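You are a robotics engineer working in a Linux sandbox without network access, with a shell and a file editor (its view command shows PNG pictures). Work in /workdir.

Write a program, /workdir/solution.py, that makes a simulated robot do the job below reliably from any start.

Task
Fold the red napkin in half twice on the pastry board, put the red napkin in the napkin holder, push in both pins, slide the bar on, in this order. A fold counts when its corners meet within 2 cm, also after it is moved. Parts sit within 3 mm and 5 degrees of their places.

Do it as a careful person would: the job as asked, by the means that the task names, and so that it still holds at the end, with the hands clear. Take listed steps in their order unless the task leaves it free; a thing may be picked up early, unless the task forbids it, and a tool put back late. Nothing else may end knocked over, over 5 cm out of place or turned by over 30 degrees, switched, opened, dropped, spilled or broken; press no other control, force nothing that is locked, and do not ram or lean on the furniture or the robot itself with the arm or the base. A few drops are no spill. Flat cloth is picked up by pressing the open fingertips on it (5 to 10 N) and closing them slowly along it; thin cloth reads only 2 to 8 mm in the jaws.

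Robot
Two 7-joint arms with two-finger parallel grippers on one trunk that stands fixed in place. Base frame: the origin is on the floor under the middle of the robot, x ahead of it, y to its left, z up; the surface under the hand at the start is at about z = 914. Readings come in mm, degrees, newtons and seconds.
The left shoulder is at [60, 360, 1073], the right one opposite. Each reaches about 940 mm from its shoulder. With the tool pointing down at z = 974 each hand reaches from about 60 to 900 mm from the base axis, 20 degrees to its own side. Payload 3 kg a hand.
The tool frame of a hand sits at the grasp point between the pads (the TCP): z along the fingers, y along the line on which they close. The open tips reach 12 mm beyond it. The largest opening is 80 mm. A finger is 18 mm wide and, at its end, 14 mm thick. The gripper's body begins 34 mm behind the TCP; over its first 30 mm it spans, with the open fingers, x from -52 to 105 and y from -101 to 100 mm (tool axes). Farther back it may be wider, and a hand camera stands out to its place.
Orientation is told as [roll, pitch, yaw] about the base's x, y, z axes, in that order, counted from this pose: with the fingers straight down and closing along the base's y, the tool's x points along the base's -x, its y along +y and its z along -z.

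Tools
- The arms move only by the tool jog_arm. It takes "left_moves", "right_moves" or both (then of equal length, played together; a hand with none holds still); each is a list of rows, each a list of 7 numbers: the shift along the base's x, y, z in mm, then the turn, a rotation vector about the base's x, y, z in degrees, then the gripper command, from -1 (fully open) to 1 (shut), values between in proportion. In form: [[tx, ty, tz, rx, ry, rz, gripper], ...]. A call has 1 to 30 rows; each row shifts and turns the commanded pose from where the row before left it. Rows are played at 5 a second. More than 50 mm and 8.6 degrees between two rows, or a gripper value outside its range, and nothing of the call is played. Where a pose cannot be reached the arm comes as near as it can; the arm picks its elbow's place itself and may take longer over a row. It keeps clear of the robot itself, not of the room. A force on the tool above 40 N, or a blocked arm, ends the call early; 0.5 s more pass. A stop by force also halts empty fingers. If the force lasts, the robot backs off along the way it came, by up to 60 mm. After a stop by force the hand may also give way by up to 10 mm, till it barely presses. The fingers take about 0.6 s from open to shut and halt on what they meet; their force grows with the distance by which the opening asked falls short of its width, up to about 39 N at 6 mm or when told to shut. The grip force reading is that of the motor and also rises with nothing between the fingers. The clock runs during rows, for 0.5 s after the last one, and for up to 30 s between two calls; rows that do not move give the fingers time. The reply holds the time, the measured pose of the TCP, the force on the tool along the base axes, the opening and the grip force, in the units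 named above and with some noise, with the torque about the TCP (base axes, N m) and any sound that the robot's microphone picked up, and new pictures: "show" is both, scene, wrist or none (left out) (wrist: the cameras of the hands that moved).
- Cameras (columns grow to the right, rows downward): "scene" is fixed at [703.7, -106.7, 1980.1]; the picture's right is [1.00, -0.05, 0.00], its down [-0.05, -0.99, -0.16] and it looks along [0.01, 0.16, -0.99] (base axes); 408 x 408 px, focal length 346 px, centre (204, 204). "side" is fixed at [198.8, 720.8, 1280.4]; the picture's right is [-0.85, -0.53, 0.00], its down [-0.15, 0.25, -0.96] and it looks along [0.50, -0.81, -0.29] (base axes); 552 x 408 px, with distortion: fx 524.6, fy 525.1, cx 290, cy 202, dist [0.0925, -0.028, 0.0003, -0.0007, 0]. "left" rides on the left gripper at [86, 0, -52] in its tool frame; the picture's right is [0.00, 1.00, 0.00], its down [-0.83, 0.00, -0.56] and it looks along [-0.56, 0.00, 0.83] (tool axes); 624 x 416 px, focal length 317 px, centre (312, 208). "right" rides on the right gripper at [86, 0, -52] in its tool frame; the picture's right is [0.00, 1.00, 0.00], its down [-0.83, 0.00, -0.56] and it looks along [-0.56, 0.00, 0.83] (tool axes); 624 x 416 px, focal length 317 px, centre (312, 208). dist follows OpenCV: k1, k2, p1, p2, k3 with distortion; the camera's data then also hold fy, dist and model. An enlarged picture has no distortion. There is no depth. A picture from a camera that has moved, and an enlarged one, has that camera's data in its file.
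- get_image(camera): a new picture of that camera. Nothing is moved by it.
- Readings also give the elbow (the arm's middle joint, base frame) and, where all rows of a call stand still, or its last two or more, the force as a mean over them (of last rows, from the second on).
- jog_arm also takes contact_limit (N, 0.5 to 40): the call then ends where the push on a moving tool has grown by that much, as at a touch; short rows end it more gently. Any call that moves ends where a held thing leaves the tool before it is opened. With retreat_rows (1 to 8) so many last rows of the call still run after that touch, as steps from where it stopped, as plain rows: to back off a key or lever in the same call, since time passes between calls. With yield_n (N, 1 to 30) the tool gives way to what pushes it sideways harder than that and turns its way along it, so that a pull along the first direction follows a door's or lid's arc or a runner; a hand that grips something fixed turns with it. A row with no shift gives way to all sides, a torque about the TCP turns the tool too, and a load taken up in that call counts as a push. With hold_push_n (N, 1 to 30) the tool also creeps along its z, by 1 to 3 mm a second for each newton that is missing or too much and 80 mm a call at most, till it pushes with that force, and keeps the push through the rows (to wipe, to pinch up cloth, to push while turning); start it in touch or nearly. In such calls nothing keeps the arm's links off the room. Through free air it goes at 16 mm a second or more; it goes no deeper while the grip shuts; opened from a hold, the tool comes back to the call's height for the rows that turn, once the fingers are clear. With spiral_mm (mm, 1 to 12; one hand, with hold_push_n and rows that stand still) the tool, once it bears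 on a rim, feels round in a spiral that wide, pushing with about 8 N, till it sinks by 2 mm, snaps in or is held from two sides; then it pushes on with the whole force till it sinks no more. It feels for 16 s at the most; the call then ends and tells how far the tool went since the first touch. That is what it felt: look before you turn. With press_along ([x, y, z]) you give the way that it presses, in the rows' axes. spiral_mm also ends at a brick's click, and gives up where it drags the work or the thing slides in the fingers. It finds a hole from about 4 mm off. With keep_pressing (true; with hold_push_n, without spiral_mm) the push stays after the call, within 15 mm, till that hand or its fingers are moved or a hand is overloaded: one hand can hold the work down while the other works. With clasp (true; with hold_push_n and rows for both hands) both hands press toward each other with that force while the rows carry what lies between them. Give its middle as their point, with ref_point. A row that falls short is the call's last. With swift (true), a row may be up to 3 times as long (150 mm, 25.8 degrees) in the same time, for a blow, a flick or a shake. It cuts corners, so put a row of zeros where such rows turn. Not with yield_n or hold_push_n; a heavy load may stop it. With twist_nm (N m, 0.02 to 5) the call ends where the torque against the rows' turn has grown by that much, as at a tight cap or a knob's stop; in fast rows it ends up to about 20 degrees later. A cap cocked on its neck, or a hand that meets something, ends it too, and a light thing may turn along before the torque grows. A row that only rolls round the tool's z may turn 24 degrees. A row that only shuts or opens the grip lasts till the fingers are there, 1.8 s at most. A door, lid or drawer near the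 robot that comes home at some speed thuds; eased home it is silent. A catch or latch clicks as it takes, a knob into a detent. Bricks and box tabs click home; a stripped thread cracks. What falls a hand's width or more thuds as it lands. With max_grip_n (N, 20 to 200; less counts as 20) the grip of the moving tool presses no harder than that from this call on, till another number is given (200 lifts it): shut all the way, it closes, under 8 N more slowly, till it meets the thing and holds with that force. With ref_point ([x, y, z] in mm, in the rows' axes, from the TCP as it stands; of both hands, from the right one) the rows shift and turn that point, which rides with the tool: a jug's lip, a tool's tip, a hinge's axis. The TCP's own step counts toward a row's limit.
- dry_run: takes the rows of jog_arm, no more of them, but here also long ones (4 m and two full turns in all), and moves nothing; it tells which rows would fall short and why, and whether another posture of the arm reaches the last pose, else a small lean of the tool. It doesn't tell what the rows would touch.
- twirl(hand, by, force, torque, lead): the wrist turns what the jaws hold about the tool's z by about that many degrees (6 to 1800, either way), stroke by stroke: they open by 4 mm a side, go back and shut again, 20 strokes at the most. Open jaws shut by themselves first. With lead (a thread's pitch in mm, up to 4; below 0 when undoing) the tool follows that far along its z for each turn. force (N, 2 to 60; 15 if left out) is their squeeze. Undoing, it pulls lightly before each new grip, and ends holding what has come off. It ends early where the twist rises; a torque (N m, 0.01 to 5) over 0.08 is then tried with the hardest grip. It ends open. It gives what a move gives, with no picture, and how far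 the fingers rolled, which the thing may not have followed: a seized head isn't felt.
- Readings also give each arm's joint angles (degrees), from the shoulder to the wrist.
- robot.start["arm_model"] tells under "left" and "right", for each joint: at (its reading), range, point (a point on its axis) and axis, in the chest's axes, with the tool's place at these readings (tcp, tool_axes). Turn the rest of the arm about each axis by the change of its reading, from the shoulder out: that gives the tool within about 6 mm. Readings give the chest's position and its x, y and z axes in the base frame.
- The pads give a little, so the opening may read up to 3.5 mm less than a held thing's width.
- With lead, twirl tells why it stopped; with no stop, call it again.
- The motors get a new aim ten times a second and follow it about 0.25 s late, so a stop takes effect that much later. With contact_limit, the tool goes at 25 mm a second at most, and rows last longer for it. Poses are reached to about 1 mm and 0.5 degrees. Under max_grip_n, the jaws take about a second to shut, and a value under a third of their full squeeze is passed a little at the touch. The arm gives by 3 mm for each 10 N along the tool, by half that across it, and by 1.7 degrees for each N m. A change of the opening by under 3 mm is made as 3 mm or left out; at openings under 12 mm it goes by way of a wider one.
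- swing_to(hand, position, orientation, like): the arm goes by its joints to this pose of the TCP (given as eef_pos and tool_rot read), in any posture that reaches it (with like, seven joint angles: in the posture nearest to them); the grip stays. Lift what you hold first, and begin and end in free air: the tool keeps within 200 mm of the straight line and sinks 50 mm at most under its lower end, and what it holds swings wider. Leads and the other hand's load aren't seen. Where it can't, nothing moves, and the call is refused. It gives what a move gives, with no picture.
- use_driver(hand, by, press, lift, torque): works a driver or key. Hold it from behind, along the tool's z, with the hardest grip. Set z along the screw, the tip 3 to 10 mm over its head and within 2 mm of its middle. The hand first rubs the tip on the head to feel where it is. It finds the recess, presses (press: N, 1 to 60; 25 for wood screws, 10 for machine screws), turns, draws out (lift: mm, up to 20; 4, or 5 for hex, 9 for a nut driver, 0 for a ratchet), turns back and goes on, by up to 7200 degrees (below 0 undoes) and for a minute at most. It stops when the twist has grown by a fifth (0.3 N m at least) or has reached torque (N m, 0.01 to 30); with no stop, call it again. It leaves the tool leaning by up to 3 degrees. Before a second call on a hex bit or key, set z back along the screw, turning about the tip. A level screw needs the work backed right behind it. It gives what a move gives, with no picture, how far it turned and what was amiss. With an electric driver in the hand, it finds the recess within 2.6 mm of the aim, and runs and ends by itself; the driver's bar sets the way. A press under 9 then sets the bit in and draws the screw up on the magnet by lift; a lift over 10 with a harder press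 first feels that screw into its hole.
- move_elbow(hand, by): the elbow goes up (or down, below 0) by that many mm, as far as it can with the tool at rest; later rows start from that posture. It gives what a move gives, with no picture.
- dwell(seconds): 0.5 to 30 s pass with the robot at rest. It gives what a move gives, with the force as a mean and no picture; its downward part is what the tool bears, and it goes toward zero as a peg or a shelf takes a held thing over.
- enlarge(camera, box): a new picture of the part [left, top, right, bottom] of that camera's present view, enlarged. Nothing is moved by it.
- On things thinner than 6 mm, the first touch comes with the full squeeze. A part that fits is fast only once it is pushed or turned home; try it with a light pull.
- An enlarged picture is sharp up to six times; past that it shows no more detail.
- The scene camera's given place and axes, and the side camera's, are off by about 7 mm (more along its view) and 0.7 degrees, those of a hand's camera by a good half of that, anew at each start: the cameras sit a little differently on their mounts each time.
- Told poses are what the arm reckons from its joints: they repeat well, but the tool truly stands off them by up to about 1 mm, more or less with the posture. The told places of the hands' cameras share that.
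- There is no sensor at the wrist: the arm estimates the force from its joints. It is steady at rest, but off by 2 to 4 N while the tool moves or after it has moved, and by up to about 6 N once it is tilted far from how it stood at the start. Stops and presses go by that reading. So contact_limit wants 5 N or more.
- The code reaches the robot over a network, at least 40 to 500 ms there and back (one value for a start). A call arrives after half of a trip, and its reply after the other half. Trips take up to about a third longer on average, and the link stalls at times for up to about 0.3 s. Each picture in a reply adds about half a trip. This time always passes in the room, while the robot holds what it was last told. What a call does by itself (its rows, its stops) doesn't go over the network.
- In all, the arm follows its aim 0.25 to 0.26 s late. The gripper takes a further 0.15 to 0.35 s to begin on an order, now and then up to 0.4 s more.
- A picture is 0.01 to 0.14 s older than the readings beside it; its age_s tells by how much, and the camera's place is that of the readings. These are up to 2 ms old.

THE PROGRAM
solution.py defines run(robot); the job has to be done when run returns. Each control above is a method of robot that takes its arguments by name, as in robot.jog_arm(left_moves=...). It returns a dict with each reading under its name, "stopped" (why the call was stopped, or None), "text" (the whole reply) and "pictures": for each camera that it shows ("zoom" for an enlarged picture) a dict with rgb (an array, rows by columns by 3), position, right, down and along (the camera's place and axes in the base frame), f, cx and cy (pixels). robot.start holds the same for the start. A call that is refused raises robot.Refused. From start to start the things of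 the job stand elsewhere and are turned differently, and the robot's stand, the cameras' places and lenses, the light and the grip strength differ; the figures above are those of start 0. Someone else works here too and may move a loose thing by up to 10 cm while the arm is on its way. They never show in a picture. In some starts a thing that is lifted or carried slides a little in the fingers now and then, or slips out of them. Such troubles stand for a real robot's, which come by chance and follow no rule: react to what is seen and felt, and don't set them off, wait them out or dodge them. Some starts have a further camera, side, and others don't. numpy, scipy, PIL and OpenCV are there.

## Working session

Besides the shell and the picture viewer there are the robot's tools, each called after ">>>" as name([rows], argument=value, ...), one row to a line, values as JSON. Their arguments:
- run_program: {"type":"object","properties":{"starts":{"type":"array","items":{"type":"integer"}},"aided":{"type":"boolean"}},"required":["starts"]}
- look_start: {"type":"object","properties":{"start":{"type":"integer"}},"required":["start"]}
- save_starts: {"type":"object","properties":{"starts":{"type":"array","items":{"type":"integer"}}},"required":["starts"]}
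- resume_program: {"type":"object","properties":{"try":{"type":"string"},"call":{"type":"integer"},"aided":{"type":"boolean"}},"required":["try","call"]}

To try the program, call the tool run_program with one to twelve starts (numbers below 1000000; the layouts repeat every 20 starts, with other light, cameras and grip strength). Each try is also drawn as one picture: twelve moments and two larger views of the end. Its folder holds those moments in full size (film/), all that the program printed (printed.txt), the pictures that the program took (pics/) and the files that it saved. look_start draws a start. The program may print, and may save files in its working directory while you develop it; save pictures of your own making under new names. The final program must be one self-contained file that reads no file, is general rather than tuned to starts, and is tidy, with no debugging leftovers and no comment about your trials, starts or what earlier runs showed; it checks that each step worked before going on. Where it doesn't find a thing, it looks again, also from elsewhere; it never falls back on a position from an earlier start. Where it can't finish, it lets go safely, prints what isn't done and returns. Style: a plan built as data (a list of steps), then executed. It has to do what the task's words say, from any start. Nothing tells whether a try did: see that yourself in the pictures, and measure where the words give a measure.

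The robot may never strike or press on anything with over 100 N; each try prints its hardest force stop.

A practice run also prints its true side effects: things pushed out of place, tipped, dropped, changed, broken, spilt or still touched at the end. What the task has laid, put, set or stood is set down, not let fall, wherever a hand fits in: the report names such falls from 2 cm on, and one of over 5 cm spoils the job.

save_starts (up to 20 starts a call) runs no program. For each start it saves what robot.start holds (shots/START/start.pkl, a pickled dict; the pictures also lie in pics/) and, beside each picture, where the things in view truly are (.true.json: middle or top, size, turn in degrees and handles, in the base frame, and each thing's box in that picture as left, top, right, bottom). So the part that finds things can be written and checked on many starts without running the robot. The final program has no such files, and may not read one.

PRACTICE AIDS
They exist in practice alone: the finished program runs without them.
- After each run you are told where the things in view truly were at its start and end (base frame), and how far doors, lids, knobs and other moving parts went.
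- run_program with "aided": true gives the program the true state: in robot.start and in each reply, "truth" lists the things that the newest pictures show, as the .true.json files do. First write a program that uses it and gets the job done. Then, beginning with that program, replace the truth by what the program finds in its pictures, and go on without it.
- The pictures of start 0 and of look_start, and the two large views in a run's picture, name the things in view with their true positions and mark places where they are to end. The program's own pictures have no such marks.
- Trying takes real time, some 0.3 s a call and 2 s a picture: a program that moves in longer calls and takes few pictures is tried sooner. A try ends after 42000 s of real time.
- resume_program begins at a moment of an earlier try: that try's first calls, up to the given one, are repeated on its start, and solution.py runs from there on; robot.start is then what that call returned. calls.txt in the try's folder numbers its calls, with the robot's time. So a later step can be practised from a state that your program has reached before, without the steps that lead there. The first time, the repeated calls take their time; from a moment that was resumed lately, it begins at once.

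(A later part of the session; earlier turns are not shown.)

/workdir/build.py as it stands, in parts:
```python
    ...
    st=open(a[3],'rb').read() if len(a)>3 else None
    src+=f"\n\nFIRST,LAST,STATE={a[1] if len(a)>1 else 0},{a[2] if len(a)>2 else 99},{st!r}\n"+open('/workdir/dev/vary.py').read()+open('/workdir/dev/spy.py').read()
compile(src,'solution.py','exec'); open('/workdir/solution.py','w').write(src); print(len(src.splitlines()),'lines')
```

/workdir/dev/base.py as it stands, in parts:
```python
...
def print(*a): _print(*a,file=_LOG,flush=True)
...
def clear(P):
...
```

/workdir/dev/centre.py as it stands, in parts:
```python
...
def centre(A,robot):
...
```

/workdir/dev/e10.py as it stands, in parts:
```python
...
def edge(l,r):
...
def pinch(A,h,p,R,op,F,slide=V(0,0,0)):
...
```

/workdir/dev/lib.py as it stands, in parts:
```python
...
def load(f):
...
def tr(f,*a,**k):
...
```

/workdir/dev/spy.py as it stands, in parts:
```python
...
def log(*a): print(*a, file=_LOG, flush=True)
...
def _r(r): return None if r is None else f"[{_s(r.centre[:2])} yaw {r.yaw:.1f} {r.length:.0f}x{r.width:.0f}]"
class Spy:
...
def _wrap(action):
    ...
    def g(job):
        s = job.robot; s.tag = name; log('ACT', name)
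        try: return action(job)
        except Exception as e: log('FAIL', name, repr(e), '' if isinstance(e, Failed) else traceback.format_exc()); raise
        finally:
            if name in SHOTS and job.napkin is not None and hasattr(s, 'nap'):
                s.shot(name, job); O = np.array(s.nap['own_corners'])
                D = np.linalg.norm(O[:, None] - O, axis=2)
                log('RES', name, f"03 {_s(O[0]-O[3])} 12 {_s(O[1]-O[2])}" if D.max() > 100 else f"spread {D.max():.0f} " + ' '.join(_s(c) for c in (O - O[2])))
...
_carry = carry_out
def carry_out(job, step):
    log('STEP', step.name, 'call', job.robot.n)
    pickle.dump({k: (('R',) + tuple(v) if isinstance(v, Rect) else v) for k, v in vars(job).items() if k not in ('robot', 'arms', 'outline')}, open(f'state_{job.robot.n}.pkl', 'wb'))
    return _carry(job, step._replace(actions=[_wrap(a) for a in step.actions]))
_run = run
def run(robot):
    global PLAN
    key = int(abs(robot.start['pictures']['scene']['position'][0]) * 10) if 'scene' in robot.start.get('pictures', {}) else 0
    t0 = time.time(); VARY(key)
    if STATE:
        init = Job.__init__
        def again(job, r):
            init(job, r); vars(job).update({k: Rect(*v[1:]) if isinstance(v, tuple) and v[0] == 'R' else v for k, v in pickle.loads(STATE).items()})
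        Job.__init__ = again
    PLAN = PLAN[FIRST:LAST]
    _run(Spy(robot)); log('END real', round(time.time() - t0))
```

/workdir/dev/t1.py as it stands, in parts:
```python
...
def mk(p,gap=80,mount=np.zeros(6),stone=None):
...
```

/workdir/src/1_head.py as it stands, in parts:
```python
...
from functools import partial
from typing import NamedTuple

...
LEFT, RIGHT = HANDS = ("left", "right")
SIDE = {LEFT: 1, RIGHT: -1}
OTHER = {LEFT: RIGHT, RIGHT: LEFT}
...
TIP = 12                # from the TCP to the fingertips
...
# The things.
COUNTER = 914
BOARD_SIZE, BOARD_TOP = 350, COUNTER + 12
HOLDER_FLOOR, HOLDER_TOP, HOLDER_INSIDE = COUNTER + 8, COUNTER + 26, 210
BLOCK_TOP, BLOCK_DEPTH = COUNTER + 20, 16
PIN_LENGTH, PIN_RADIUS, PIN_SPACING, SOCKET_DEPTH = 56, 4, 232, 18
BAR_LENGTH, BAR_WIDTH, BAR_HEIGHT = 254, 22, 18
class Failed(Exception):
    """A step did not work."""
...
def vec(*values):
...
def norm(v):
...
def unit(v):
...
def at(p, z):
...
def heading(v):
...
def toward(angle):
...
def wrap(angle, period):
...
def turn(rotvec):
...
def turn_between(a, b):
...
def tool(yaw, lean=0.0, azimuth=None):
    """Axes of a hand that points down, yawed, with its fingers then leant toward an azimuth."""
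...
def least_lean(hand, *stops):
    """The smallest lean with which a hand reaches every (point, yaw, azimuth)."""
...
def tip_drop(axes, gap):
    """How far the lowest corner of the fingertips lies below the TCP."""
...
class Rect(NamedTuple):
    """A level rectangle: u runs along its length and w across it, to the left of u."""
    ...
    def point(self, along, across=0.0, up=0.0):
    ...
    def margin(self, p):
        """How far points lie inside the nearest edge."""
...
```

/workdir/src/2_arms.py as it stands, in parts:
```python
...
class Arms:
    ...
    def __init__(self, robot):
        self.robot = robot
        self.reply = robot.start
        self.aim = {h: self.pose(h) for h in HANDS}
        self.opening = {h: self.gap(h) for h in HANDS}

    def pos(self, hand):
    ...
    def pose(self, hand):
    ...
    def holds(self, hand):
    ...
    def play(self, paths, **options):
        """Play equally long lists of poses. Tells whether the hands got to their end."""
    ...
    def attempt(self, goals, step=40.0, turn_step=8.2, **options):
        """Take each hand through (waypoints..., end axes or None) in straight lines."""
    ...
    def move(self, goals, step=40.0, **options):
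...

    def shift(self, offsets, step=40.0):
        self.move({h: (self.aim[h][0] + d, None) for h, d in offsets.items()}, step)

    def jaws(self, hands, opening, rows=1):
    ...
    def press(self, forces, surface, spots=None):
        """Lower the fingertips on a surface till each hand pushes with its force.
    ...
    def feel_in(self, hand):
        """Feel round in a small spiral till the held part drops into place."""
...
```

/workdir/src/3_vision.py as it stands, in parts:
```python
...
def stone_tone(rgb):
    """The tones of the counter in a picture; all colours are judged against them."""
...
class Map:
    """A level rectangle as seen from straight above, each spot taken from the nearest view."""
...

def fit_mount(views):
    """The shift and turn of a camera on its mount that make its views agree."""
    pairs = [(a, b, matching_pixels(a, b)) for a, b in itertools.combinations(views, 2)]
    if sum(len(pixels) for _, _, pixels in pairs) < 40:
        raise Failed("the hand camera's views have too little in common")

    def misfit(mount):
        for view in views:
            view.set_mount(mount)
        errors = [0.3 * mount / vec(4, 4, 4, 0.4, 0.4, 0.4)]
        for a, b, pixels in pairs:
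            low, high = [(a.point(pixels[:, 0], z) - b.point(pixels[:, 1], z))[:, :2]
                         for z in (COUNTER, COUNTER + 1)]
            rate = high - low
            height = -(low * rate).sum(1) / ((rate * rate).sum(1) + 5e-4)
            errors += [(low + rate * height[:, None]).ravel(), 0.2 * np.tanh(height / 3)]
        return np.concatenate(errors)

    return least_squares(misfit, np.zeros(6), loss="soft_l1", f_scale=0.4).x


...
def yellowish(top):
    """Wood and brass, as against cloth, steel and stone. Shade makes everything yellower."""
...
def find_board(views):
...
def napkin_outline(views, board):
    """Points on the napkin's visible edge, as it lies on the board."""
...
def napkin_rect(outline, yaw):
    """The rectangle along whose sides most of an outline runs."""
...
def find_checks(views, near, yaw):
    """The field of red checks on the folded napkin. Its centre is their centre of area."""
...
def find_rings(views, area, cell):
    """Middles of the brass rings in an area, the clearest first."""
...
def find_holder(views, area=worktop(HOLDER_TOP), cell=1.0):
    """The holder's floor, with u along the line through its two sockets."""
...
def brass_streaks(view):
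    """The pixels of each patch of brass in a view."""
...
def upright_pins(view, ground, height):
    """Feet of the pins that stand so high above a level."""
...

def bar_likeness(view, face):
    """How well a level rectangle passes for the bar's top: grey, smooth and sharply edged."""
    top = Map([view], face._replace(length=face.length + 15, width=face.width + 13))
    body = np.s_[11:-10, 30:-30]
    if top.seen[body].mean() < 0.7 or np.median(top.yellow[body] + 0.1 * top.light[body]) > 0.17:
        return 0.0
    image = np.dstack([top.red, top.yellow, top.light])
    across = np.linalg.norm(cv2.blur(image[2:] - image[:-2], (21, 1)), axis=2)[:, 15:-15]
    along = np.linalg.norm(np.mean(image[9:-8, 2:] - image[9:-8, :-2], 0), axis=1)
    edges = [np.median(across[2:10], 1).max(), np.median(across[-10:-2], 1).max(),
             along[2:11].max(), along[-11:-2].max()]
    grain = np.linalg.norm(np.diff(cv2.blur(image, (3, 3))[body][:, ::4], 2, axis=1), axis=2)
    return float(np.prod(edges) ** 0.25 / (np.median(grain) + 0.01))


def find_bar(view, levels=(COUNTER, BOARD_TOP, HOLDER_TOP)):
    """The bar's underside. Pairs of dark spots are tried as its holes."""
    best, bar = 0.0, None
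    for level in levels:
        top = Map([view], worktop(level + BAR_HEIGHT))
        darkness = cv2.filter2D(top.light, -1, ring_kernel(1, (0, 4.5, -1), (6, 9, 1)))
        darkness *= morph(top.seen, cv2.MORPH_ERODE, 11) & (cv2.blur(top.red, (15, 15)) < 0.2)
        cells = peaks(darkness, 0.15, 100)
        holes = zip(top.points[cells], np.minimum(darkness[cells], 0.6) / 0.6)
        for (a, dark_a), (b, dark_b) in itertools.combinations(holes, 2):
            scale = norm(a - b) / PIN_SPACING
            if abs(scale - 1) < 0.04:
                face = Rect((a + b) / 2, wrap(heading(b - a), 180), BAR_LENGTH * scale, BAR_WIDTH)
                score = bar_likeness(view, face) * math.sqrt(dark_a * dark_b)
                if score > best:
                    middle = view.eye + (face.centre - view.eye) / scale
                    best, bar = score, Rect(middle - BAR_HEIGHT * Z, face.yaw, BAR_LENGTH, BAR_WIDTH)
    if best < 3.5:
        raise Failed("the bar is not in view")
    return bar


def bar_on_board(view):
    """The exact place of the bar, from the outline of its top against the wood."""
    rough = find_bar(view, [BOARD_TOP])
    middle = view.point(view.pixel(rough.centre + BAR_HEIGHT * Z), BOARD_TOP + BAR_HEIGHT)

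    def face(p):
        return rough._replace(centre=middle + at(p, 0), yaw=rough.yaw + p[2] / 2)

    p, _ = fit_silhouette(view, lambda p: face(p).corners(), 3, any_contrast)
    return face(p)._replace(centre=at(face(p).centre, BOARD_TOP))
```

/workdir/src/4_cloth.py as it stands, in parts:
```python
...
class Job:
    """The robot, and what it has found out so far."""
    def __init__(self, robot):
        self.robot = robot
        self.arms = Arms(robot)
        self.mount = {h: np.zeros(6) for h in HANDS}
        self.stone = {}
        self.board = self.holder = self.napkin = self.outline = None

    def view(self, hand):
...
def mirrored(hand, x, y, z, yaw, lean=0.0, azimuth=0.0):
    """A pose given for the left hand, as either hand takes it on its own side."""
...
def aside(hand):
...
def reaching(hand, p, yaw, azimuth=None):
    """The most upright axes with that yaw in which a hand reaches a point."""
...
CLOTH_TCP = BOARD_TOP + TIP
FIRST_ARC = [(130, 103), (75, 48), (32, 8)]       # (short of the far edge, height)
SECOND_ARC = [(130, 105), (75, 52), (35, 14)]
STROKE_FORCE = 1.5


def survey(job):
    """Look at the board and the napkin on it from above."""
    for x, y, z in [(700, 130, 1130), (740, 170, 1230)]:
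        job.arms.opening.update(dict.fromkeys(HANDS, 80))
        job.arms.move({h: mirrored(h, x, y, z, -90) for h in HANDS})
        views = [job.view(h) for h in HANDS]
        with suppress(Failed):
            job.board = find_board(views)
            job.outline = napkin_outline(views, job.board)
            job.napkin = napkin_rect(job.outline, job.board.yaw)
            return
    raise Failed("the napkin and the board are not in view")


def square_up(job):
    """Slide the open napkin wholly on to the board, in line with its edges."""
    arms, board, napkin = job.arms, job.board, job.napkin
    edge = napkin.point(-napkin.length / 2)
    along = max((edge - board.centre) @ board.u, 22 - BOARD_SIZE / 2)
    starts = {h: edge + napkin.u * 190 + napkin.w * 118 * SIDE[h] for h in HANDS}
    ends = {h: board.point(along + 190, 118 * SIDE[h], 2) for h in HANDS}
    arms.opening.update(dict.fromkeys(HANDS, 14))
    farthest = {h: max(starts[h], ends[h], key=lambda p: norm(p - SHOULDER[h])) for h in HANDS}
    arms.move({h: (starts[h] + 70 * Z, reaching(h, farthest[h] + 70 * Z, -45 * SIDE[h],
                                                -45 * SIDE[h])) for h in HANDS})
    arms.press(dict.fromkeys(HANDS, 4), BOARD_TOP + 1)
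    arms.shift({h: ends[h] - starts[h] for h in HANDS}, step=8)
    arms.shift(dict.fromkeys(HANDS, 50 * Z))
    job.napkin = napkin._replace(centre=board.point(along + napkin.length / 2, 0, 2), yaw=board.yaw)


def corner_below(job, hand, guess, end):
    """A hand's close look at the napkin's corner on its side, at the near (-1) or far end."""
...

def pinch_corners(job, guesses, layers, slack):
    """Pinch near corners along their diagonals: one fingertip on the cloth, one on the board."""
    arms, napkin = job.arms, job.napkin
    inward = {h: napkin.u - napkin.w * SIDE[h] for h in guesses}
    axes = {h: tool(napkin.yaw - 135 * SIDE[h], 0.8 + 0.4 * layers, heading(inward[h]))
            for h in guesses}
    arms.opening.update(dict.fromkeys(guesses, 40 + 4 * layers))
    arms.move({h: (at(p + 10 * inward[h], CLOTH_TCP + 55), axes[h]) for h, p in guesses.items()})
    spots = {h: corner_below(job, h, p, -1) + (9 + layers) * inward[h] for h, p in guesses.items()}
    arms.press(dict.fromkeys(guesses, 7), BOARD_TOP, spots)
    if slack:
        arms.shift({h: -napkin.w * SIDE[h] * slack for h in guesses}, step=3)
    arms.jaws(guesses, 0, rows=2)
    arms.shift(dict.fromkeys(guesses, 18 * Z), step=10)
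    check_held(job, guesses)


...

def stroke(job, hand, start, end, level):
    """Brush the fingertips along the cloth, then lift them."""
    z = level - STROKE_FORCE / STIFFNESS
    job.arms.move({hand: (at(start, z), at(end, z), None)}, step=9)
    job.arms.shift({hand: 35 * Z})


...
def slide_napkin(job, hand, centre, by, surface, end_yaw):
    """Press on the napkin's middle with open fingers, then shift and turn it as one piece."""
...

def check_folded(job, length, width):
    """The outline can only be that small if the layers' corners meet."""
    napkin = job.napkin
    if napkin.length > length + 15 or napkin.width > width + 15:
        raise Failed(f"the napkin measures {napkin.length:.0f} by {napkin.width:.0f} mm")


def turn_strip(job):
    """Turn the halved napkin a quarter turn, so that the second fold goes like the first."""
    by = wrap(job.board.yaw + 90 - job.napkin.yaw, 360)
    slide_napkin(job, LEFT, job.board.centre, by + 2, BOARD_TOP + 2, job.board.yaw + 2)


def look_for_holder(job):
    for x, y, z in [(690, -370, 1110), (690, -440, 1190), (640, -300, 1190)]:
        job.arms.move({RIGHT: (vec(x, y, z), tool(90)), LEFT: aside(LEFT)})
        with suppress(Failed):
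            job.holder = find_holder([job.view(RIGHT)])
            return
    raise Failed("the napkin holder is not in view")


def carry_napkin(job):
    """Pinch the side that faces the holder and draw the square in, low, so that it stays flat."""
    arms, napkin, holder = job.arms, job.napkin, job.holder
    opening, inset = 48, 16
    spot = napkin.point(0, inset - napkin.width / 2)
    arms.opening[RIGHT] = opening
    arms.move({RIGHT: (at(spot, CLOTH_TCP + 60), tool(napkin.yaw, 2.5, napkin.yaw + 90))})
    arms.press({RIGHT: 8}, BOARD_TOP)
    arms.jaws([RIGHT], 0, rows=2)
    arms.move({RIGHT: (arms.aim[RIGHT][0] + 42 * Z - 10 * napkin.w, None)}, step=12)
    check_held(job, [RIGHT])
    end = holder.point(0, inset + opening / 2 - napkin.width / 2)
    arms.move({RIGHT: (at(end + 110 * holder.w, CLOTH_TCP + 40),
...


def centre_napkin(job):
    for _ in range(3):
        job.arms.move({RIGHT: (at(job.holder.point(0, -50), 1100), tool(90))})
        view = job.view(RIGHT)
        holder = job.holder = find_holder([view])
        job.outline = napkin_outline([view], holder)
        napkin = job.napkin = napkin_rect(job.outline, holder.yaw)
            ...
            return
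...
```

```bash
cd /workdir && python3 - <<'E'
s=open('src/3_vision.py').read()
s=s.replace('''def find_bar(view, levels=(COUNTER, BOARD_TOP, HOLDER_TOP)):
    """The bar's underside. Pairs of dark spots are tried as its holes."""''','''def find_bar(view, levels, expected=None):
    """The bar's underside, about on one of the levels. Pairs of dark spots are tried as holes."""''')
s=s.replace('''                if score > best:
                    middle = view.eye + (face.centre - view.eye) / scale
                    best, bar = score, Rect(middle - BAR_HEIGHT * Z, face.yaw, BAR_LENGTH, BAR_WIDTH)
    if best < 3.5:''','''                middle = view.eye + (face.centre - view.eye) / scale - BAR_HEIGHT * Z
                if expected is not None and norm(middle - expected) < 15:
                    score *= 2
                if score > best:
                    best, bar = score, Rect(middle, face.yaw, BAR_LENGTH, BAR_WIDTH)
    if best < 4.5:''')
s=s.replace("def bar_on_board(view):","def bar_on_board(view, expected):").replace("find_bar(view, [BOARD_TOP])","find_bar(view, [BOARD_TOP], expected)")
s=s.replace('''def fit_mount(views):''','''def triangulate(a, in_a, b, in_b):
    """Where two views' rays through pairs of pixels pass closest, and by how much they miss."""
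    low, high = [(a.point(in_a, z) - b.point(in_b, z))[:, :2] for z in (COUNTER, COUNTER + 1)]
    rate = high - low
    height = -(low * rate).sum(1, keepdims=True) / ((rate * rate).sum(1, keepdims=True) + 5e-4)
    return a.point(in_a, COUNTER + height), low + rate * height


def fit_mount(views):''')
a=s.index("            low, high = [(a.point(pixels[:, 0]"); b=s.index("        return np.concatenate(errors)")
s=s[:a]+'''            points, miss = triangulate(a, pixels[:, 0], b, pixels[:, 1])
            errors += [miss.ravel(), 0.2 * np.tanh((points[:, 2] - COUNTER) / 3)]
'''+s[b:]
s=s.replace('''def bar_likeness(''','''def streak_ends(pixels):
    middle = pixels.mean(0)
    spread, axes = np.linalg.eigh(np.cov(pixels.T))
    return middle + np.outer([-1, 1], axes[:, 1] * math.sqrt(3 * spread[1]))


def lying_pin(a, b):
    """The axis of a pin that lies on its side, from two views."""
    for in_a, in_b in itertools.product(*[map(streak_ends, brass_streaks(v)) for v in (a, b)]):
        for order in (1, -1):
            (p, q), miss = triangulate(a, in_a, b, in_b[::order])
            pin = Rect((p + q) / 2, wrap(heading(q - p), 180), PIN_LENGTH, 2 * PIN_RADIUS)
            if (np.abs(miss).max() < 4 and abs(norm((q - p)[:2]) - PIN_LENGTH) < 8
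                    and abs(q[2] - p[2]) < 28 and COUNTER - 5 < pin.centre[2] < HOLDER_TOP + 10):
                return pin
    raise Failed("no pin lies in view")


def bar_likeness(''')
open('src/3_vision.py','w').write(s)

s=open('src/2_arms.py').read()
s=s.replace("self.opening = {h: self.gap(h) for h in HANDS}","self.opening = dict.fromkeys(HANDS, 80)")
s=s.replace('''    def shift(self''','''    def settle(self, hands):
        """In free air, take out what is left between the aim and the measured pose."""
        for _ in range(3):
            paths = {h: [self.aim[h]] for h in hands
                     if norm((self.aim[h][0] - self.pos(h)) * vec(1, 1, 0.5)) > 0.7
                     or norm(turn_between(self.aim[h][1], self.pose(h)[1])) > 0.35}
            if not paths:
                return
            self.aim.update({h: self.pose(h) for h in paths})
            self.play(paths)

    def shift(self''')
open('src/2_arms.py','w').write(s)

s=open('src/4_cloth.py').read()
s=s.replace("        self.board = self.holder = self.napkin = self.outline = None\n","""        self.board = self.holder = self.napkin = None
        self.surveyed = None    # the arms' reply at the last survey
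        self.stray = None       # where a part was last known to be after it got away
""")
s=s.replace("FIRST_ARC = [(130, 103), (75, 48), (32, 8)]       # (short of the far edge, height)\nSECOND_ARC = [(130, 105), (75, 52), (35, 14)]",
"""# The legs of a fold, with a look after each: (distance short of the far edge, height).
FIRST_ARC = [[(175, 108), (145, 108)], [(118, 96), (72, 48)], [(30, 8)]]
SECOND_ARC = [[(175, 110), (145, 110)], [(128, 103), (75, 52)], [(35, 14)]]""")
a=s.index("def survey(job)"); b=s.index("def square_up")
s=s[:a]+'''def look_at_board(job):
    for x, y, z in [(700, 130, 1130), (740, 170, 1230), (640, 230, 1230)]:
        job.arms.opening.update(dict.fromkeys(HANDS, 80))
        job.arms.move({h: mirrored(h, x, y, z, -90) for h in HANDS})
        views = [job.view(h) for h in HANDS]
        with suppress(Failed):
            job.board = find_board(views)
            return views
    raise Failed("the pastry board is not in view")


def survey(job):
    """The napkin as it lies on the board; it is looked at anew once the arms have moved."""
    if job.surveyed is not job.arms.reply:
        views = look_at_board(job)
        job.napkin = napkin_rect(napkin_outline(views, job.board), job.board.yaw)
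        job.surveyed = job.arms.reply
    return job.napkin


def measures(job, length, width):
    """Whether the napkin's outline has these shares of its full size."""
    napkin = survey(job)
    return max(abs(napkin.length - length * NAPKIN), abs(napkin.width - width * NAPKIN)) < 16


def lies_square(job):
    napkin, board = survey(job), job.board
    return (abs(napkin.yaw - board.yaw) < 7 and board.margin(napkin.corners()).min() > -20
            and all(board.margin(napkin.corner(-1, side)) > 14 for side in (-1, 1)))


def lies_lengthwise(job):
    return measures(job, 1, 0.5) and lies_square(job)


'''+s[b:]
s=s.replace("""    job.napkin = napkin._replace(centre=board.point(along + napkin.length / 2, 0, 2), yaw=board.yaw)
""","").replace("22 - BOARD_SIZE / 2)","25 - BOARD_SIZE / 2)")
a=s.index("def pinch_corners"); b=s.index("def stroke(")
s=s[:a]+'''def pinch_corners(job, guesses, bite, roll, slack):
    """Pinch so much of near corners' diagonals: one fingertip on the cloth, one on the board.

    The roll makes up for the cloth's thickness. Gives the corners' places before the pinch.
    """
    arms, napkin = job.arms, job.napkin
    inward = {h: unit(napkin.u - napkin.w * SIDE[h]) for h in guesses}
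    inset = {h: (bite - 8) / 2 * inward[h] for h in guesses}
    arms.opening.update(dict.fromkeys(guesses, bite + 8))
    arms.move({h: (at(p + inset[h], CLOTH_TCP + 55),
                   tool(napkin.yaw - 135 * SIDE[h], roll, heading(inward[h])))
               for h, p in guesses.items()})
    arms.settle(guesses)
    corners = {h: corner_below(job, h, p, -1) for h, p in guesses.items()}
    arms.press(dict.fromkeys(guesses, 7), BOARD_TOP, {h: corners[h] + inset[h] for h in guesses})
    if slack:
        arms.shift({h: -napkin.w * SIDE[h] * slack for h in guesses}, step=3)
    arms.jaws(guesses, 0, rows=2)
    arms.shift(dict.fromkeys(guesses, 18 * Z), step=10)
    check_held(job, guesses)
    return corners


def check_held(job, hands):
    for hand in hands:
        if not job.arms.holds(hand):
            raise Failed(f"the {hand} hand holds nothing")


def lay_over(job, arc, yaw, lean):
    """Draw the held corners back till the far edge is in reach, then lay them on that edge."""
    arms, board, width = job.arms, job.board, job.napkin.width
    half = norm((arms.pos(LEFT) - arms.pos(RIGHT))[:2]) / 2 - 0.5
    far = Rect(at(board.point(max(-5, 750 - board.centre[0])), CLOTH_TCP), board.yaw)
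    job.napkin = job.napkin._replace(yaw=board.yaw)
    arms.move({h: (far.point(-258, half * SIDE[h], 57), None) for h in HANDS}, step=18)
    begin = {h: arms.aim[h][1] for h in HANDS}
    for leg, share in zip(arc, (0.6, 0.88, 1.0)):
        goals = {}
        for hand in HANDS:
            end_yaw = far.yaw - yaw * SIDE[hand]
            last = far.point(-25, half * SIDE[hand], 50)
            axes = tool(end_yaw, max(lean, least_lean(hand, (last, end_yaw, end_yaw))))
            goals[hand] = (*[far.point(-short, half * SIDE[hand], up) for short, up in leg],
                           turn(share * turn_between(begin[hand], axes)) @ begin[hand])
        arms.move(goals, step=16 if share < 1 else 12)
        check_held(job, HANDS)
        if share < 1:
            with suppress(Failed):
                left, right = [corner_below(job, h, far.point(0, width / 2 * SIDE[h]), 1)
                               for h in HANDS]
                skew = wrap(heading(left - right) - 90 - board.yaw, 360) * width / NAPKIN
                far = Rect(at((left + right) / 2, CLOTH_TCP), board.yaw + skew)
    arms.jaws(HANDS, 50)
    arms.shift({h: 50 * Z + 8 * far.u + 10 * far.w * SIDE[h] for h in HANDS}, step=20)
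    job.napkin = Rect(at(far.point(-NAPKIN / 4), BOARD_TOP + 2), far.yaw, NAPKIN / 2, width)


def fold_once(job):
    if not measures(job, 1, 1):
        raise Failed("the napkin does not lie open")
    pinch_corners(job, {h: job.napkin.corner(-1, SIDE[h]) for h in HANDS}, 36, roll=1.2, slack=7)
    lay_over(job, FIRST_ARC, yaw=45, lean=0)


def pinch_both_layers(job):
    """Pinch the two loose corners, and peel them back to see that neither stays on the board."""
    arms, napkin = job.arms, job.napkin
    corner, inward = napkin.corner(-1, 1), unit(napkin.u - napkin.w)
    for bite in BITES:
        corner = pinch_corners(job, {LEFT: corner}, bite, roll=ROLL2, slack=0)[LEFT]
        spot = arms.aim[LEFT][0]
        arms.move({LEFT: (at(spot + 45 * inward, CLOTH_TCP + 45), None)}, step=14)
        under = Map([job.view(LEFT)], Rect(corner + 22 * inward, heading(inward), 24, 30))
        if arms.holds(LEFT) and bare(under):
            arms.move({LEFT: (spot, None)}, step=14)
            return
        arms.move({LEFT: (at(spot, CLOTH_TCP + 4), None)}, step=14)
        arms.jaws([LEFT], 60)
        arms.shift({LEFT: 40 * Z})
    raise Failed("the lower layer stays behind")


def bare(under):
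    return yellowish(under).mean() > 0.7


def fold_again(job):
    """The corners are so close that the hands pinch in turn and then lean apart."""
    if not measures(job, 1, 0.5):
        raise Failed("the napkin does not lie folded in half")
    arms, napkin = job.arms, job.napkin
    arms.move({h: (at(napkin.corner(-1, SIDE[h]) + napkin.w * out, CLOTH_TCP + 75),
                   tool(napkin.yaw - 130 * SIDE[h])) for h, out in ((LEFT, 0), (RIGHT, -140))})
    pinch_both_layers(job)
    arms.move({LEFT: (arms.aim[LEFT][0] - 8 * napkin.w, tool(napkin.yaw - 100, 20))}, step=10)
    pinch_corners(job, {RIGHT: napkin.corner(-1, -1)}, 40, roll=1.6, slack=7)
    arms.move({RIGHT: (arms.aim[RIGHT][0] + 2 * napkin.w, tool(napkin.yaw + 100, 20))}, step=10)
    lay_over(job, SECOND_ARC, yaw=65, lean=20)


'''+s[b:]
s=s.replace("STROKE_FORCE = 1.5\n","STROKE_FORCE = 1.5\nBITES = (42, 48, 54)\nROLL2 = 2.0\n")
a=s.index("def check_folded"); b=s.index("def turn_strip"); s=s[:a]+s[b:]
s=s.replace("""    by = wrap(job.board.yaw + 90 - job.napkin.yaw, 360)
    slide_napkin(job, LEFT, job.board.centre, by + 2, BOARD_TOP + 2, job.board.yaw + 2)
""","""    napkin, board = job.napkin, job.board
    by = board.yaw - napkin.yaw + (93 if napkin.width > napkin.length else 0)
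    slide_napkin(job, LEFT, board.point(5), by, BOARD_TOP + 2, board.yaw)
""")
a=s.index("def centre_napkin")
s=s[:a]+'''def centred_in_holder(job):
    job.arms.move({RIGHT: (at(job.holder.point(0, -50), 1100), tool(90))})
    view = job.view(RIGHT)
    holder = job.holder = find_holder([view])
    napkin = job.napkin = find_checks([view], holder.point(0, 0, 8), holder.yaw)
    return norm((napkin.centre - holder.centre)[:2]) < 7 and abs(napkin.yaw - holder.yaw) < 5


def centre_napkin(job):
    by = job.holder.yaw - job.napkin.yaw
    slide_napkin(job, RIGHT, job.holder.centre, by, HOLDER_FLOOR + 4, 90)


'''
open('src/4_cloth.py','w').write(s)
s=open('src/1_head.py').read()
s=s.replace("COUNTER = 914\n","COUNTER = 914\nNAPKIN = 298\n")
open('src/1_head.py','w').write(s)
E
cat > src/5_parts.py <<'E'
# ---------------------------------------------------------------- the pins and the bar

CARRY = COUNTER + 34    # the height at which a part's underside clears what lies on the counter
PIN_HOLD = 45           # from a pin's foot to the TCP
BAR_HOLD = 15           # from the bar's underside to the TCP
PIN_SHOWING = PIN_LENGTH - SOCKET_DEPTH
LEFT_SPOTS = [(700, 350), (620, 450), (790, 430), (600, 290), (790, 250), (690, 530)]
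OTHER_SPOTS = [(680, 120), (680, -80), (660, -260), (660, -420), (830, 60), (830, -200)]


def relay(job):
    """A spot on the board that both hands reach."""
    return job.board.point(70 - BOARD_SIZE / 2)


def socket(job, end):
    return at(job.holder.point(end * PIN_SPACING / 2), HOLDER_TOP)


def search(job, spots, z, finder):
    """Hold the nearer hand over one spot after another till finder(hand) gives something."""
    for spot in spots:
        hand, p = LEFT if spot[1] > 0 else RIGHT, at(spot, z)
        job.arms.opening[hand] = 80
        with suppress(Failed):
            job.arms.move({hand: (p, reaching(hand, p + 40 * X, -90 * SIDE[hand])),
                           OTHER[hand]: aside(OTHER[hand])})
            return hand, finder(hand)
    raise Failed("the part is nowhere to be seen")


def nearest(points, p, within, name):
    best = min(points, key=lambda q: norm((q - p)[:2]), default=None)
    if best is None or norm((best - p)[:2]) > within:
        raise Failed(f"{name} is not where it should be")
    return best


def exact_socket(view, guess):
    return nearest(find_rings([view], Rect(guess, 0, 40, 40), 0.2), guess, 8, "the socket")


def lower(job, hand, z, limit=7, step=2):
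    """Go down toward a height till something is met. Gives the height that is reached."""
    arms = job.arms
    arms.attempt({hand: (at(arms.aim[hand][0], z), None)}, step, contact_limit=limit)
    return arms.pos(hand)[2]


def check_width(job, hand, width):
    if not width - 3.5 < job.arms.gap(hand) < width + 2:
        raise Failed(f"the part is not in the {hand} hand")


def take(job, hand, width, z):
    """Shut the fingers on a part and lift it."""
    job.arms.jaws([hand], 0)
    check_width(job, hand, width)
    job.arms.move({hand: (at(job.arms.aim[hand][0], z), None)}, step=12)


def let_go(job, hand, rise):
    job.arms.jaws([hand], max(32, job.arms.gap(hand) + 10))
    job.arms.shift({hand: rise * Z}, step=20)


def set_on_board(job, hand, hold):
    """Set down at the relay spot a part whose underside is so far below the TCP."""
    arms, spot, width = job.arms, relay(job), job.arms.gap(hand)
    arms.move({hand: (at(spot, arms.aim[hand][0][2]), tool(job.board.yaw - 90 * SIDE[hand]))}, 30)
    arms.move({hand: (spot + (hold + 9) * Z, None)}, step=15)
    check_width(job, hand, width)
    lower(job, hand, COUNTER + hold - 4, limit=8)
    let_go(job, hand, 45)


def grip_pin(job, hand, foot, height):
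    """Home in on an upright pin, take it by its top and lift it clear."""
    arms, top = job.arms, foot[2] + height
    arms.opening[hand] = 32
    for _ in range(4):
        arms.move({hand: (at(foot, top + 32), tool(-90 * SIDE[hand]))})
        feet = upright_pins(job.view(hand), foot[2], height)
        guess, foot = foot, nearest(feet, foot, 150, "the pin")
        if norm(foot - guess) < 8:
            break
    arms.move({hand: (at(foot, top + 17), None)}, step=20)
    arms.settle([hand])
    arms.move({hand: (at(foot, top - PIN_LENGTH + PIN_HOLD), None)}, step=15)
    take(job, hand, 2 * PIN_RADIUS, CARRY + PIN_HOLD)


def look_for_lying_pin(job, hand):
    views = []
    for by in (-35, 70):
        job.arms.shift({hand: by * X})
        views.append(job.view(hand))
    return lying_pin(*views)


def reach_down(job, hand, spot, axes, opening):
    """Bring the open fingertips down beside a lying pin. Tells whether they got low enough."""
    arms, drop = job.arms, tip_drop(axes, opening)
    arms.opening[hand] = opening
    arms.move({hand: (spot + 75 * Z, axes)})
    arms.move({hand: (spot + (drop + 26) * Z, None)}, step=20)
    arms.settle([hand])
    tips = lower(job, hand, spot[2] + drop - 14, step=3) - drop
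    arms.move({hand: (arms.pos(hand) + 0.7 * Z, None)})
    return tips < spot[2] + 2


def bring_lying_pin(job, hand, pin):
    """Take a lying pin by its ends, beside whatever it has rolled against, to the board."""
    yaw = wrap(pin.yaw, 180) - 90 * SIDE[hand]
    for beside in (0, 7, -7):
        if reach_down(job, hand, pin.point(0, beside), reaching(hand, pin.centre, yaw), 68):
            take(job, hand, PIN_LENGTH, CARRY + TIP)
            return set_on_board(job, hand, TIP)
    raise Failed("the fingers do not get down to the pin")


def stand_up_pin(job, hand, pin):
    """Take a lying pin by one end and swing the hand till the pin stands near the board's edge."""
    arms, side, lean = job.arms, SIDE[hand], 12
    yaw = wrap(pin.yaw + 110 * side, 180) - 110 * side
    if not reach_down(job, hand, pin.centre - 22 * toward(yaw), tool(yaw, lean), 28):
        raise Failed("the fingers do not get down to the pin")
    take(job, hand, 2 * PIN_RADIUS, BOARD_TOP + 30)
    spot = job.board.point(25 - BOARD_SIZE / 2, 40 * side)
    arms.move({hand: (spot + 30 * Z, tool(180, lean))})
    arms.move({hand: (spot + 58 * Z, tool(180, lean - 45))})
    arms.move({hand: (spot + 62 * Z, tool(180, lean - 90))})
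    arms.settle([hand])
    lower(job, hand, BOARD_TOP + 38, limit=6, step=1)
    arms.jaws([hand], 32)
    arms.move({hand: (spot + vec(-25, 0, 56), spot + vec(-25, 0, 120), None)}, step=15)
    arms.move({hand: (spot + 130 * Z, tool(180))})
    arms.move({hand: (spot + 130 * Z, tool(-90 * side))})


def recover_pin(job):
    """Stand a pin that got away on the board again. Tells whether there was one."""
    for _ in range(3):
        if any(upright_pins(view, BOARD_TOP, PIN_LENGTH) for view in look_at_board(job)):
            return True
        try:
            hand, pin = search(job, [job.stray, *OTHER_SPOTS, *LEFT_SPOTS], 1060,
                               partial(look_for_lying_pin, job))
        except Failed:
            return False
        job.stray = relay(job)
        if job.board.margin(pin.centre) > 35 and norm(pin.centre - job.stray) < 60:
            stand_up_pin(job, hand, pin)
        else:
            bring_lying_pin(job, hand, pin)
    return True


def fetch_pin(job):
    """The left hand draws a pin from the block and stands it on the board."""
    if job.stray is not None and recover_pin(job):
        return
    height = PIN_LENGTH - BLOCK_DEPTH
    hand, foot = search(job, LEFT_SPOTS, 1100, lambda h: nearest(
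        upright_pins(job.view(h), BLOCK_TOP, height), relay(job), 800, "the pin"))
    grip_pin(job, hand, foot, height)
    set_on_board(job, hand, PIN_HOLD)


def insert_pin(job, end):
    """The right hand takes the pin from the board and feeds it into a socket."""
    arms, rim, goal = job.arms, HOLDER_TOP + PIN_HOLD, socket(job, end)
    arms.move({LEFT: aside(LEFT), RIGHT: (at(relay(job) - 100 * Y, 1040), tool(90))})
    grip_pin(job, RIGHT, relay(job), PIN_LENGTH)
    for _ in range(3):
        arms.move({RIGHT: (at(goal, rim + 28), None)}, step=30)
        view, guess = job.view(RIGHT), goal
        rings = find_rings([view], Rect(guess, 0, 240, 240), 1.0)
        goal = exact_socket(view, nearest(rings, guess, 112, "the socket"))
        if norm(goal - guess) < 8:
            break
    arms.move({RIGHT: (at(goal, rim + 6), None)}, step=15)
    arms.settle([RIGHT])
    check_width(job, RIGHT, 2 * PIN_RADIUS)
    if lower(job, RIGHT, rim - SOCKET_DEPTH + 2) > rim - 5:
        arms.feel_in(RIGHT)
    if arms.pos(RIGHT)[2] > rim - 5:
        raise Failed("the pin does not enter its socket")
    let_go(job, RIGHT, 45)


def pin_stands(job, end):
    """Whether a pin stands in the near (-1) or the far socket."""
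    feet = upright_pins(look_for_holder(job), HOLDER_TOP, PIN_SHOWING)
    return any(norm(foot - socket(job, end)) < 10 for foot in feet)


def push_pin_home(job, end):
    """Press on the pin's head with shut fingers; their height tells whether it is home."""
    arms, head = job.arms, socket(job, end) + PIN_SHOWING * Z
    arms.opening[RIGHT] = 0
    arms.move({RIGHT: (head + (TIP + 20) * Z, tool(90))})
    proud = lower(job, RIGHT, head[2] + TIP - 12, limit=26, step=3) - TIP - head[2]
    arms.shift({RIGHT: 40 * Z})
    if not -5 < proud < 2:
        raise Failed(f"the pin's head is {proud:.0f} mm from its place")


def grip_bar(job, hand, bar, yaw):
    arms = job.arms
    arms.opening[hand] = 32
    arms.move({hand: (bar.centre + 60 * Z, tool(yaw))})
    arms.move({hand: (bar.centre + 38 * Z, None)})
    arms.settle([hand])
    z = bar.centre[2] + BAR_HOLD
    if lower(job, hand, z, limit=10, step=5) > z + 5:
        raise Failed("the fingers do not get round the bar")
    take(job, hand, BAR_WIDTH, max(CARRY + BAR_HOLD, z + 20))


def fetch_bar(job):
    """Lay the bar across the board."""
    arms, spots, levels = job.arms, LEFT_SPOTS, [COUNTER]
    if job.stray is not None:
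        look_at_board(job)
        spots, levels = [job.stray, *OTHER_SPOTS, *spots], [COUNTER, BOARD_TOP, HOLDER_TOP]

    def close_look(hand):
        bar = find_bar(job.view(hand), levels)
        for _ in range(3):
            across = wrap(bar.yaw + 90 + 45 * SIDE[hand], 180) - 45 * SIDE[hand]
            p = bar.centre - 30 * toward(across) + 125 * Z
            arms.move({hand: (p, reaching(hand, p, across))})
            guess, bar = bar, find_bar(job.view(hand), levels, bar.centre)
            if norm(bar.centre - guess.centre) < 15:
                return bar
        raise Failed("the bar is not where it seemed to be")

    hand, bar = search(job, spots, 1120, close_look)
    if norm(bar.centre - relay(job)) > 20 or abs(wrap(bar.yaw - 90, 180)) > 15:
        grip_bar(job, hand, bar, wrap(bar.yaw + 60 * SIDE[hand], 180) - 60 * SIDE[hand])
        set_on_board(job, hand, BAR_HOLD)


def slide_bar_on(job):
    """The right hand takes the bar from the board and lowers it over both pins.

    Bar and pins are each seen a quarter turn before the hand's pose at them, so that what is
    left of the camera's error cancels.
    """
    arms, spot, home = job.arms, relay(job), HOLDER_TOP + BAR_HOLD
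    above = home + PIN_SHOWING + 10
    arms.opening[RIGHT] = 32
    arms.move({LEFT: aside(LEFT), RIGHT: (at(spot - 120 * Y, 1040), tool(50))})
    arms.move({RIGHT: (spot + vec(-35, 0, BAR_HEIGHT + 68), tool(0))})
    bar = bar_on_board(job.view(RIGHT), spot)
    grip_bar(job, RIGHT, bar, wrap(bar.yaw - 90, 180) + 90)
    arms.move({RIGHT: (at(bar.centre - 30 * Y, above), at(job.holder.point(0, -40), above),
                       tool(job.holder.yaw + 90))}, step=30)
    view = job.view(RIGHT)
    job.holder = find_holder([view])
    near, far = [exact_socket(view, socket(job, end)) for end in (-1, 1)]
    arms.move({RIGHT: (at((near + far) / 2, above - 2), tool(heading(far - near) + 180))})
    arms.settle([RIGHT])
    check_width(job, RIGHT, BAR_WIDTH)
    if lower(job, RIGHT, home - 4, limit=9) > home + 4:
        arms.feel_in(RIGHT)
    if arms.pos(RIGHT)[2] > home + 12:
        raise Failed("the bar does not slide down the pins")
    let_go(job, RIGHT, 60)


def bar_is_on(job):
    view = look_for_holder(job)
    face = Rect(at(job.holder.centre, HOLDER_TOP + BAR_HEIGHT), job.holder.yaw, BAR_LENGTH,
                BAR_WIDTH)
    return bar_likeness(view, face) > 4.5


def stand_clear(job):
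    job.arms.opening.update(dict.fromkeys(HANDS, 80))
    job.arms.move({h: aside(h) for h in HANDS})


E
cat > src/6_plan.py <<'E'
# ---------------------------------------------------------------- the plan

class Step(NamedTuple):
    """Actions to run in turn, and again if one fails or the goal is not seen to be reached."""
    name: str
    actions: list
    goal: Optional[Callable] = None
    tries: int = 3


PLAN = [
    Step("calibrate the hand cameras", [calibrate]),
    Step("lay the napkin square on the board", [square_up], lies_square),
    Step("fold the napkin in half", [fold_once, smooth_corners],
         partial(measures, length=0.5, width=1)),
    Step("turn the napkin", [turn_strip], lies_lengthwise),
    Step("fold the napkin in half again", [fold_again, smooth_top],
         partial(measures, length=0.5, width=0.5)),
    Step("put the napkin in the holder", [survey, look_for_holder, carry_napkin]),
    Step("centre the napkin in the holder", [centre_napkin], centred_in_holder),
    Step("put in the far pin", [fetch_pin, partial(insert_pin, end=1)],
         partial(pin_stands, end=1), tries=6),
    Step("push the far pin home", [look_for_holder, partial(push_pin_home, end=1)]),
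    Step("put in the near pin", [fetch_pin, partial(insert_pin, end=-1)],
         partial(pin_stands, end=-1), tries=6),
    Step("push the near pin home", [look_for_holder, partial(push_pin_home, end=-1)]),
    Step("slide the bar on", [fetch_bar, slide_bar_on], bar_is_on, tries=6),
    Step("take the hands away", [stand_clear]),
]


def back_off(job):
    """Set down whatever is held, let go and raise the hands."""
    arms = job.arms
    for hand in HANDS:
        gap = arms.gap(hand)
        if arms.opening[hand] == 0:
            job.stray = arms.pos(hand)
        if arms.holds(hand) and gap > 6.5:
            hold = PIN_HOLD if gap < 12 else BAR_HOLD
            with suppress(Failed):
                arms.move({hand: (at(arms.pos(hand), HOLDER_TOP + 65), None)}, step=10)
                set_on_board(job, hand, hold)
            job.stray = arms.pos(hand)
        if arms.holds(hand):
            lower(job, hand, COUNTER + TIP, step=4)
        arms.jaws([hand], min(80, arms.gap(hand) + 30))
        arms.attempt({hand: (at(arms.pos(hand), max(arms.pos(hand)[2], 1040)), None)})


def carry_out(job, step):
    """Tells whether the step's goal was reached."""
    job.stray = None
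    for tries_left in range(step.tries, -1, -1):
        try:
            if step.goal and step.goal(job):
                return True
            if tries_left:
                for action in step.actions:
                    action(job)
                if not step.goal:
                    return True
        except (Failed, job.robot.Refused) as trouble:
            print(f"{step.name}: {trouble}")
            back_off(job)
    return False


def run(robot):
    job = Job(robot)
    for number, step in enumerate(PLAN):
        if not carry_out(job, step):
            print("Not done:", "; ".join(left.name for left in PLAN[number:]))
            return
    print("Done.")
E
python3 - <<'E'
s=open('/workdir/src/1_head.py').read()
s=s.replace("from typing import NamedTuple","from typing import Callable, NamedTuple, Optional")
open('/workdir/src/1_head.py','w').write(s)
s=open('/workdir/src/4_cloth.py').read()
a=s.index("def look_for_holder"); b=s.index("def carry_napkin")
s=s[:a]+'''def look_for_holder(job):
    """Find the holder with the right hand's camera. Gives the view that showed it."""
    middle = job.holder.centre if job.holder else vec(690, -325, 0)
    for x, y, z in [(0, -45, 1095), (0, -120, 1190), (-40, 20, 1190)]:
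        job.arms.opening[RIGHT] = 80
        job.arms.move({RIGHT: (at(middle + vec(x, y, 0), z), tool(90)), LEFT: aside(LEFT)})
        view = job.view(RIGHT)
        with suppress(Failed):
            job.holder = find_holder([view])
            return view
    raise Failed("the napkin holder is not in view")


'''+s[b:]
s=s.replace("""    job.arms.move({RIGHT: (at(job.holder.point(0, -50), 1100), tool(90))})
    view = job.view(RIGHT)
    holder = job.holder = find_holder([view])
""","""    view = look_for_holder(job)
    holder = job.holder
""")
open('/workdir/src/4_cloth.py','w').write(s)
s=open('/workdir/src/5_parts.py').read()
s=s.replace("""    view = look_for_holder(job)
    face = Rect(at(job""","""    job.arms.opening[RIGHT] = 80
    job.arms.move({RIGHT: (at(job.holder.point(0, -30), 1095), tool(90)), LEFT: aside(LEFT)})
    view = job.view(RIGHT)
    face = Rect(at(job""")
open('/workdir/src/5_parts.py','w').write(s)
s=open('/workdir/dev/spy.py').read()
s=s.replace("'outline')","'surveyed')").replace("    return _carry(job, step._replace(actions=[_wrap(a) for a in step.actions]))","    return _carry(job, step._replace(actions=[_wrap(a) for a in step.actions], goal=step.goal and _wrap(step.goal)))")
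s=s.replace("        try: return action(job)\n","        try:\n            r = action(job)\n            if isinstance(r, (bool, np.bool_)): log('GOAL', name, r, _r(job.napkin))\n            return r\n")
s=s.replace("    key = int(abs(robot.start['pictures']['scene']['position'][0]) * 10) if 'scene' in robot.start.get('pictures', {}) else 0","""    B = [t['top'] for t in robot.start.get('truth') or [] if t['name'] == 'pastry board' and 'top' in t]
    key = int(np.argmin(np.linalg.norm(np.array([(809,14),(807,-32),(792,6),(743,17),(716,43),(730,24),(807,-38),(784,-22),(794,11),(714,13),(730,17),(736,26),(786,19),(763,-20),(817,-31),(754,20),(787,7),(742,14),(775,18),(768,18)]) - B[0][:2], axis=1))) if B else 0""")
open('/workdir/dev/spy.py','w').write(s)
E
sed -i "s/if best < 3/if best < 4/g" dev/lib.py
cat > dev/vary.py <<'E'
TRACE=['fit_mount','find_board','napkin_rect','napkin_corner','find_holder','upright_pins','exact_socket','find_bar','bar_on_board','lying_pin','find_checks']
def VARY(key):
    global STROKE_FORCE, bare
    STROKE_FORCE=[1.5,-2.5][key%2]; log('VARY',key,STROKE_FORCE)
    b=bare; n=[key%4==3]
    def bare(u):
        r=b(u); log('RES bare',yellowish(u).mean(),'forced' if n[0] else '')
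        if n[0]: n[0]=False; return False
        return r
E
cat > dev/t6.py <<'E'
exec(open('dev/lib.py').read())
v=load('runs/014_start21/v230_slide_bar_on_r.pkl'); print(tr(find_holder,[v]))
for f in sorted(glob.glob('runs/014*/v*centre*.pkl')):
    v=load(f); print(v.name, bar_likeness(v,Rect(at(v.holder.centre,958),0,254,22)),upright_pins(v,940,38),end=';')
exec(open('dev/t1.py').read().split("np.set_print")[1].split('\n',1)[1].split("if __name__")[0])
for s in(0,17):
    S=pickle.load(open(f'shots/{s}/start.pkl','rb')); v=mk(f'runs/013_start{s}/end_right.pkl',44,stone=stone_tone(S['pictures']['right']['rgb'])); print(bar_likeness(v,Rect(vec(691,-300,958),0,254,22)))
E
python3 dev/t6.py; grep -h napkin_rect runs/014*/log.txt | cut -c19- | tr '\n' ' '; python3 build.py dev
```

```text
Rect(centre=array([ 689., -349.,  922.]), yaw=0.0, length=210, width=210)
21/v125_centre_napkin_r 0.3529703915119171 [];21/v134_centre_napkin_r 0.5609421730041504 [];21/v142_centre_napkin_r 0.47287189960479736 [];24/v131_centre_napkin_r 0.15417766571044922 [];24/v140_centre_napkin_r 0.16554328799247742 [];24/v150_centre_napkin_r 0.31814417243003845 [];27/v131_centre_napkin_r 0.2730008661746979 [];27/v140_centre_napkin_r 0.24922215938568115 [];27/v150_centre_napkin_r 0.3256690800189972 [];37/v134_centre_napkin_r 0.18963474035263062 [];37/v143_centre_napkin_r 0.4674454629421234 [];37/v151_centre_napkin_r 0.4394886791706085 [];3.9287381172180176
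21.501920700073242
[719.4,-47.1 yaw -1.7 288x284] [753.8,-44 yaw 8.2 141x291] [805,-30.9 yaw 1.2 284x141] [733.2,-29.5 yaw 8.6 147x151] [675.3,-340.8 yaw 1.0 176x193] [680.9,-344.5 yaw 0.6 187x196] [684.2,-342.2 yaw 0.0 193x190] [713.8,10 yaw 1.5 295x282] [693.1,34.9 yaw 5.3 145x299] [717.6,41.4 yaw -1.3 293x149] [678.5,34.1 yaw -1.4 150x149] [677.7,-301.4 yaw 0.8 179x205] [666.7,-296.2 yaw 2.0 223x194] [691.6,-302 yaw -0.1 208x206] [750.5,-30.4 yaw 1.1 294x284] [723,-16.7 yaw -1.3 139x294] [781.2,-21.2 yaw -5.4 287x145] [695.2,-24.3 yaw -2.8 149x150] [663.9,-324.5 yaw 33.0 221x177] [691.2,-344.5 yaw -0.5 204x190] [691,-345.3 yaw 0.3 203x194] [756.3,44.2 yaw 0.9 294x284] [698.6,13.3 yaw 2.8 138x294] [742.6,18.7 yaw -4.6 280x143] [676.1,34.2 yaw -1.7 149x144] [675.1,-276.1 yaw -0.6 173x161] [682.3,-298.8 yaw 0.8 187x204] [685.9,-299 yaw 0.2 194x204] 1441 lines
```

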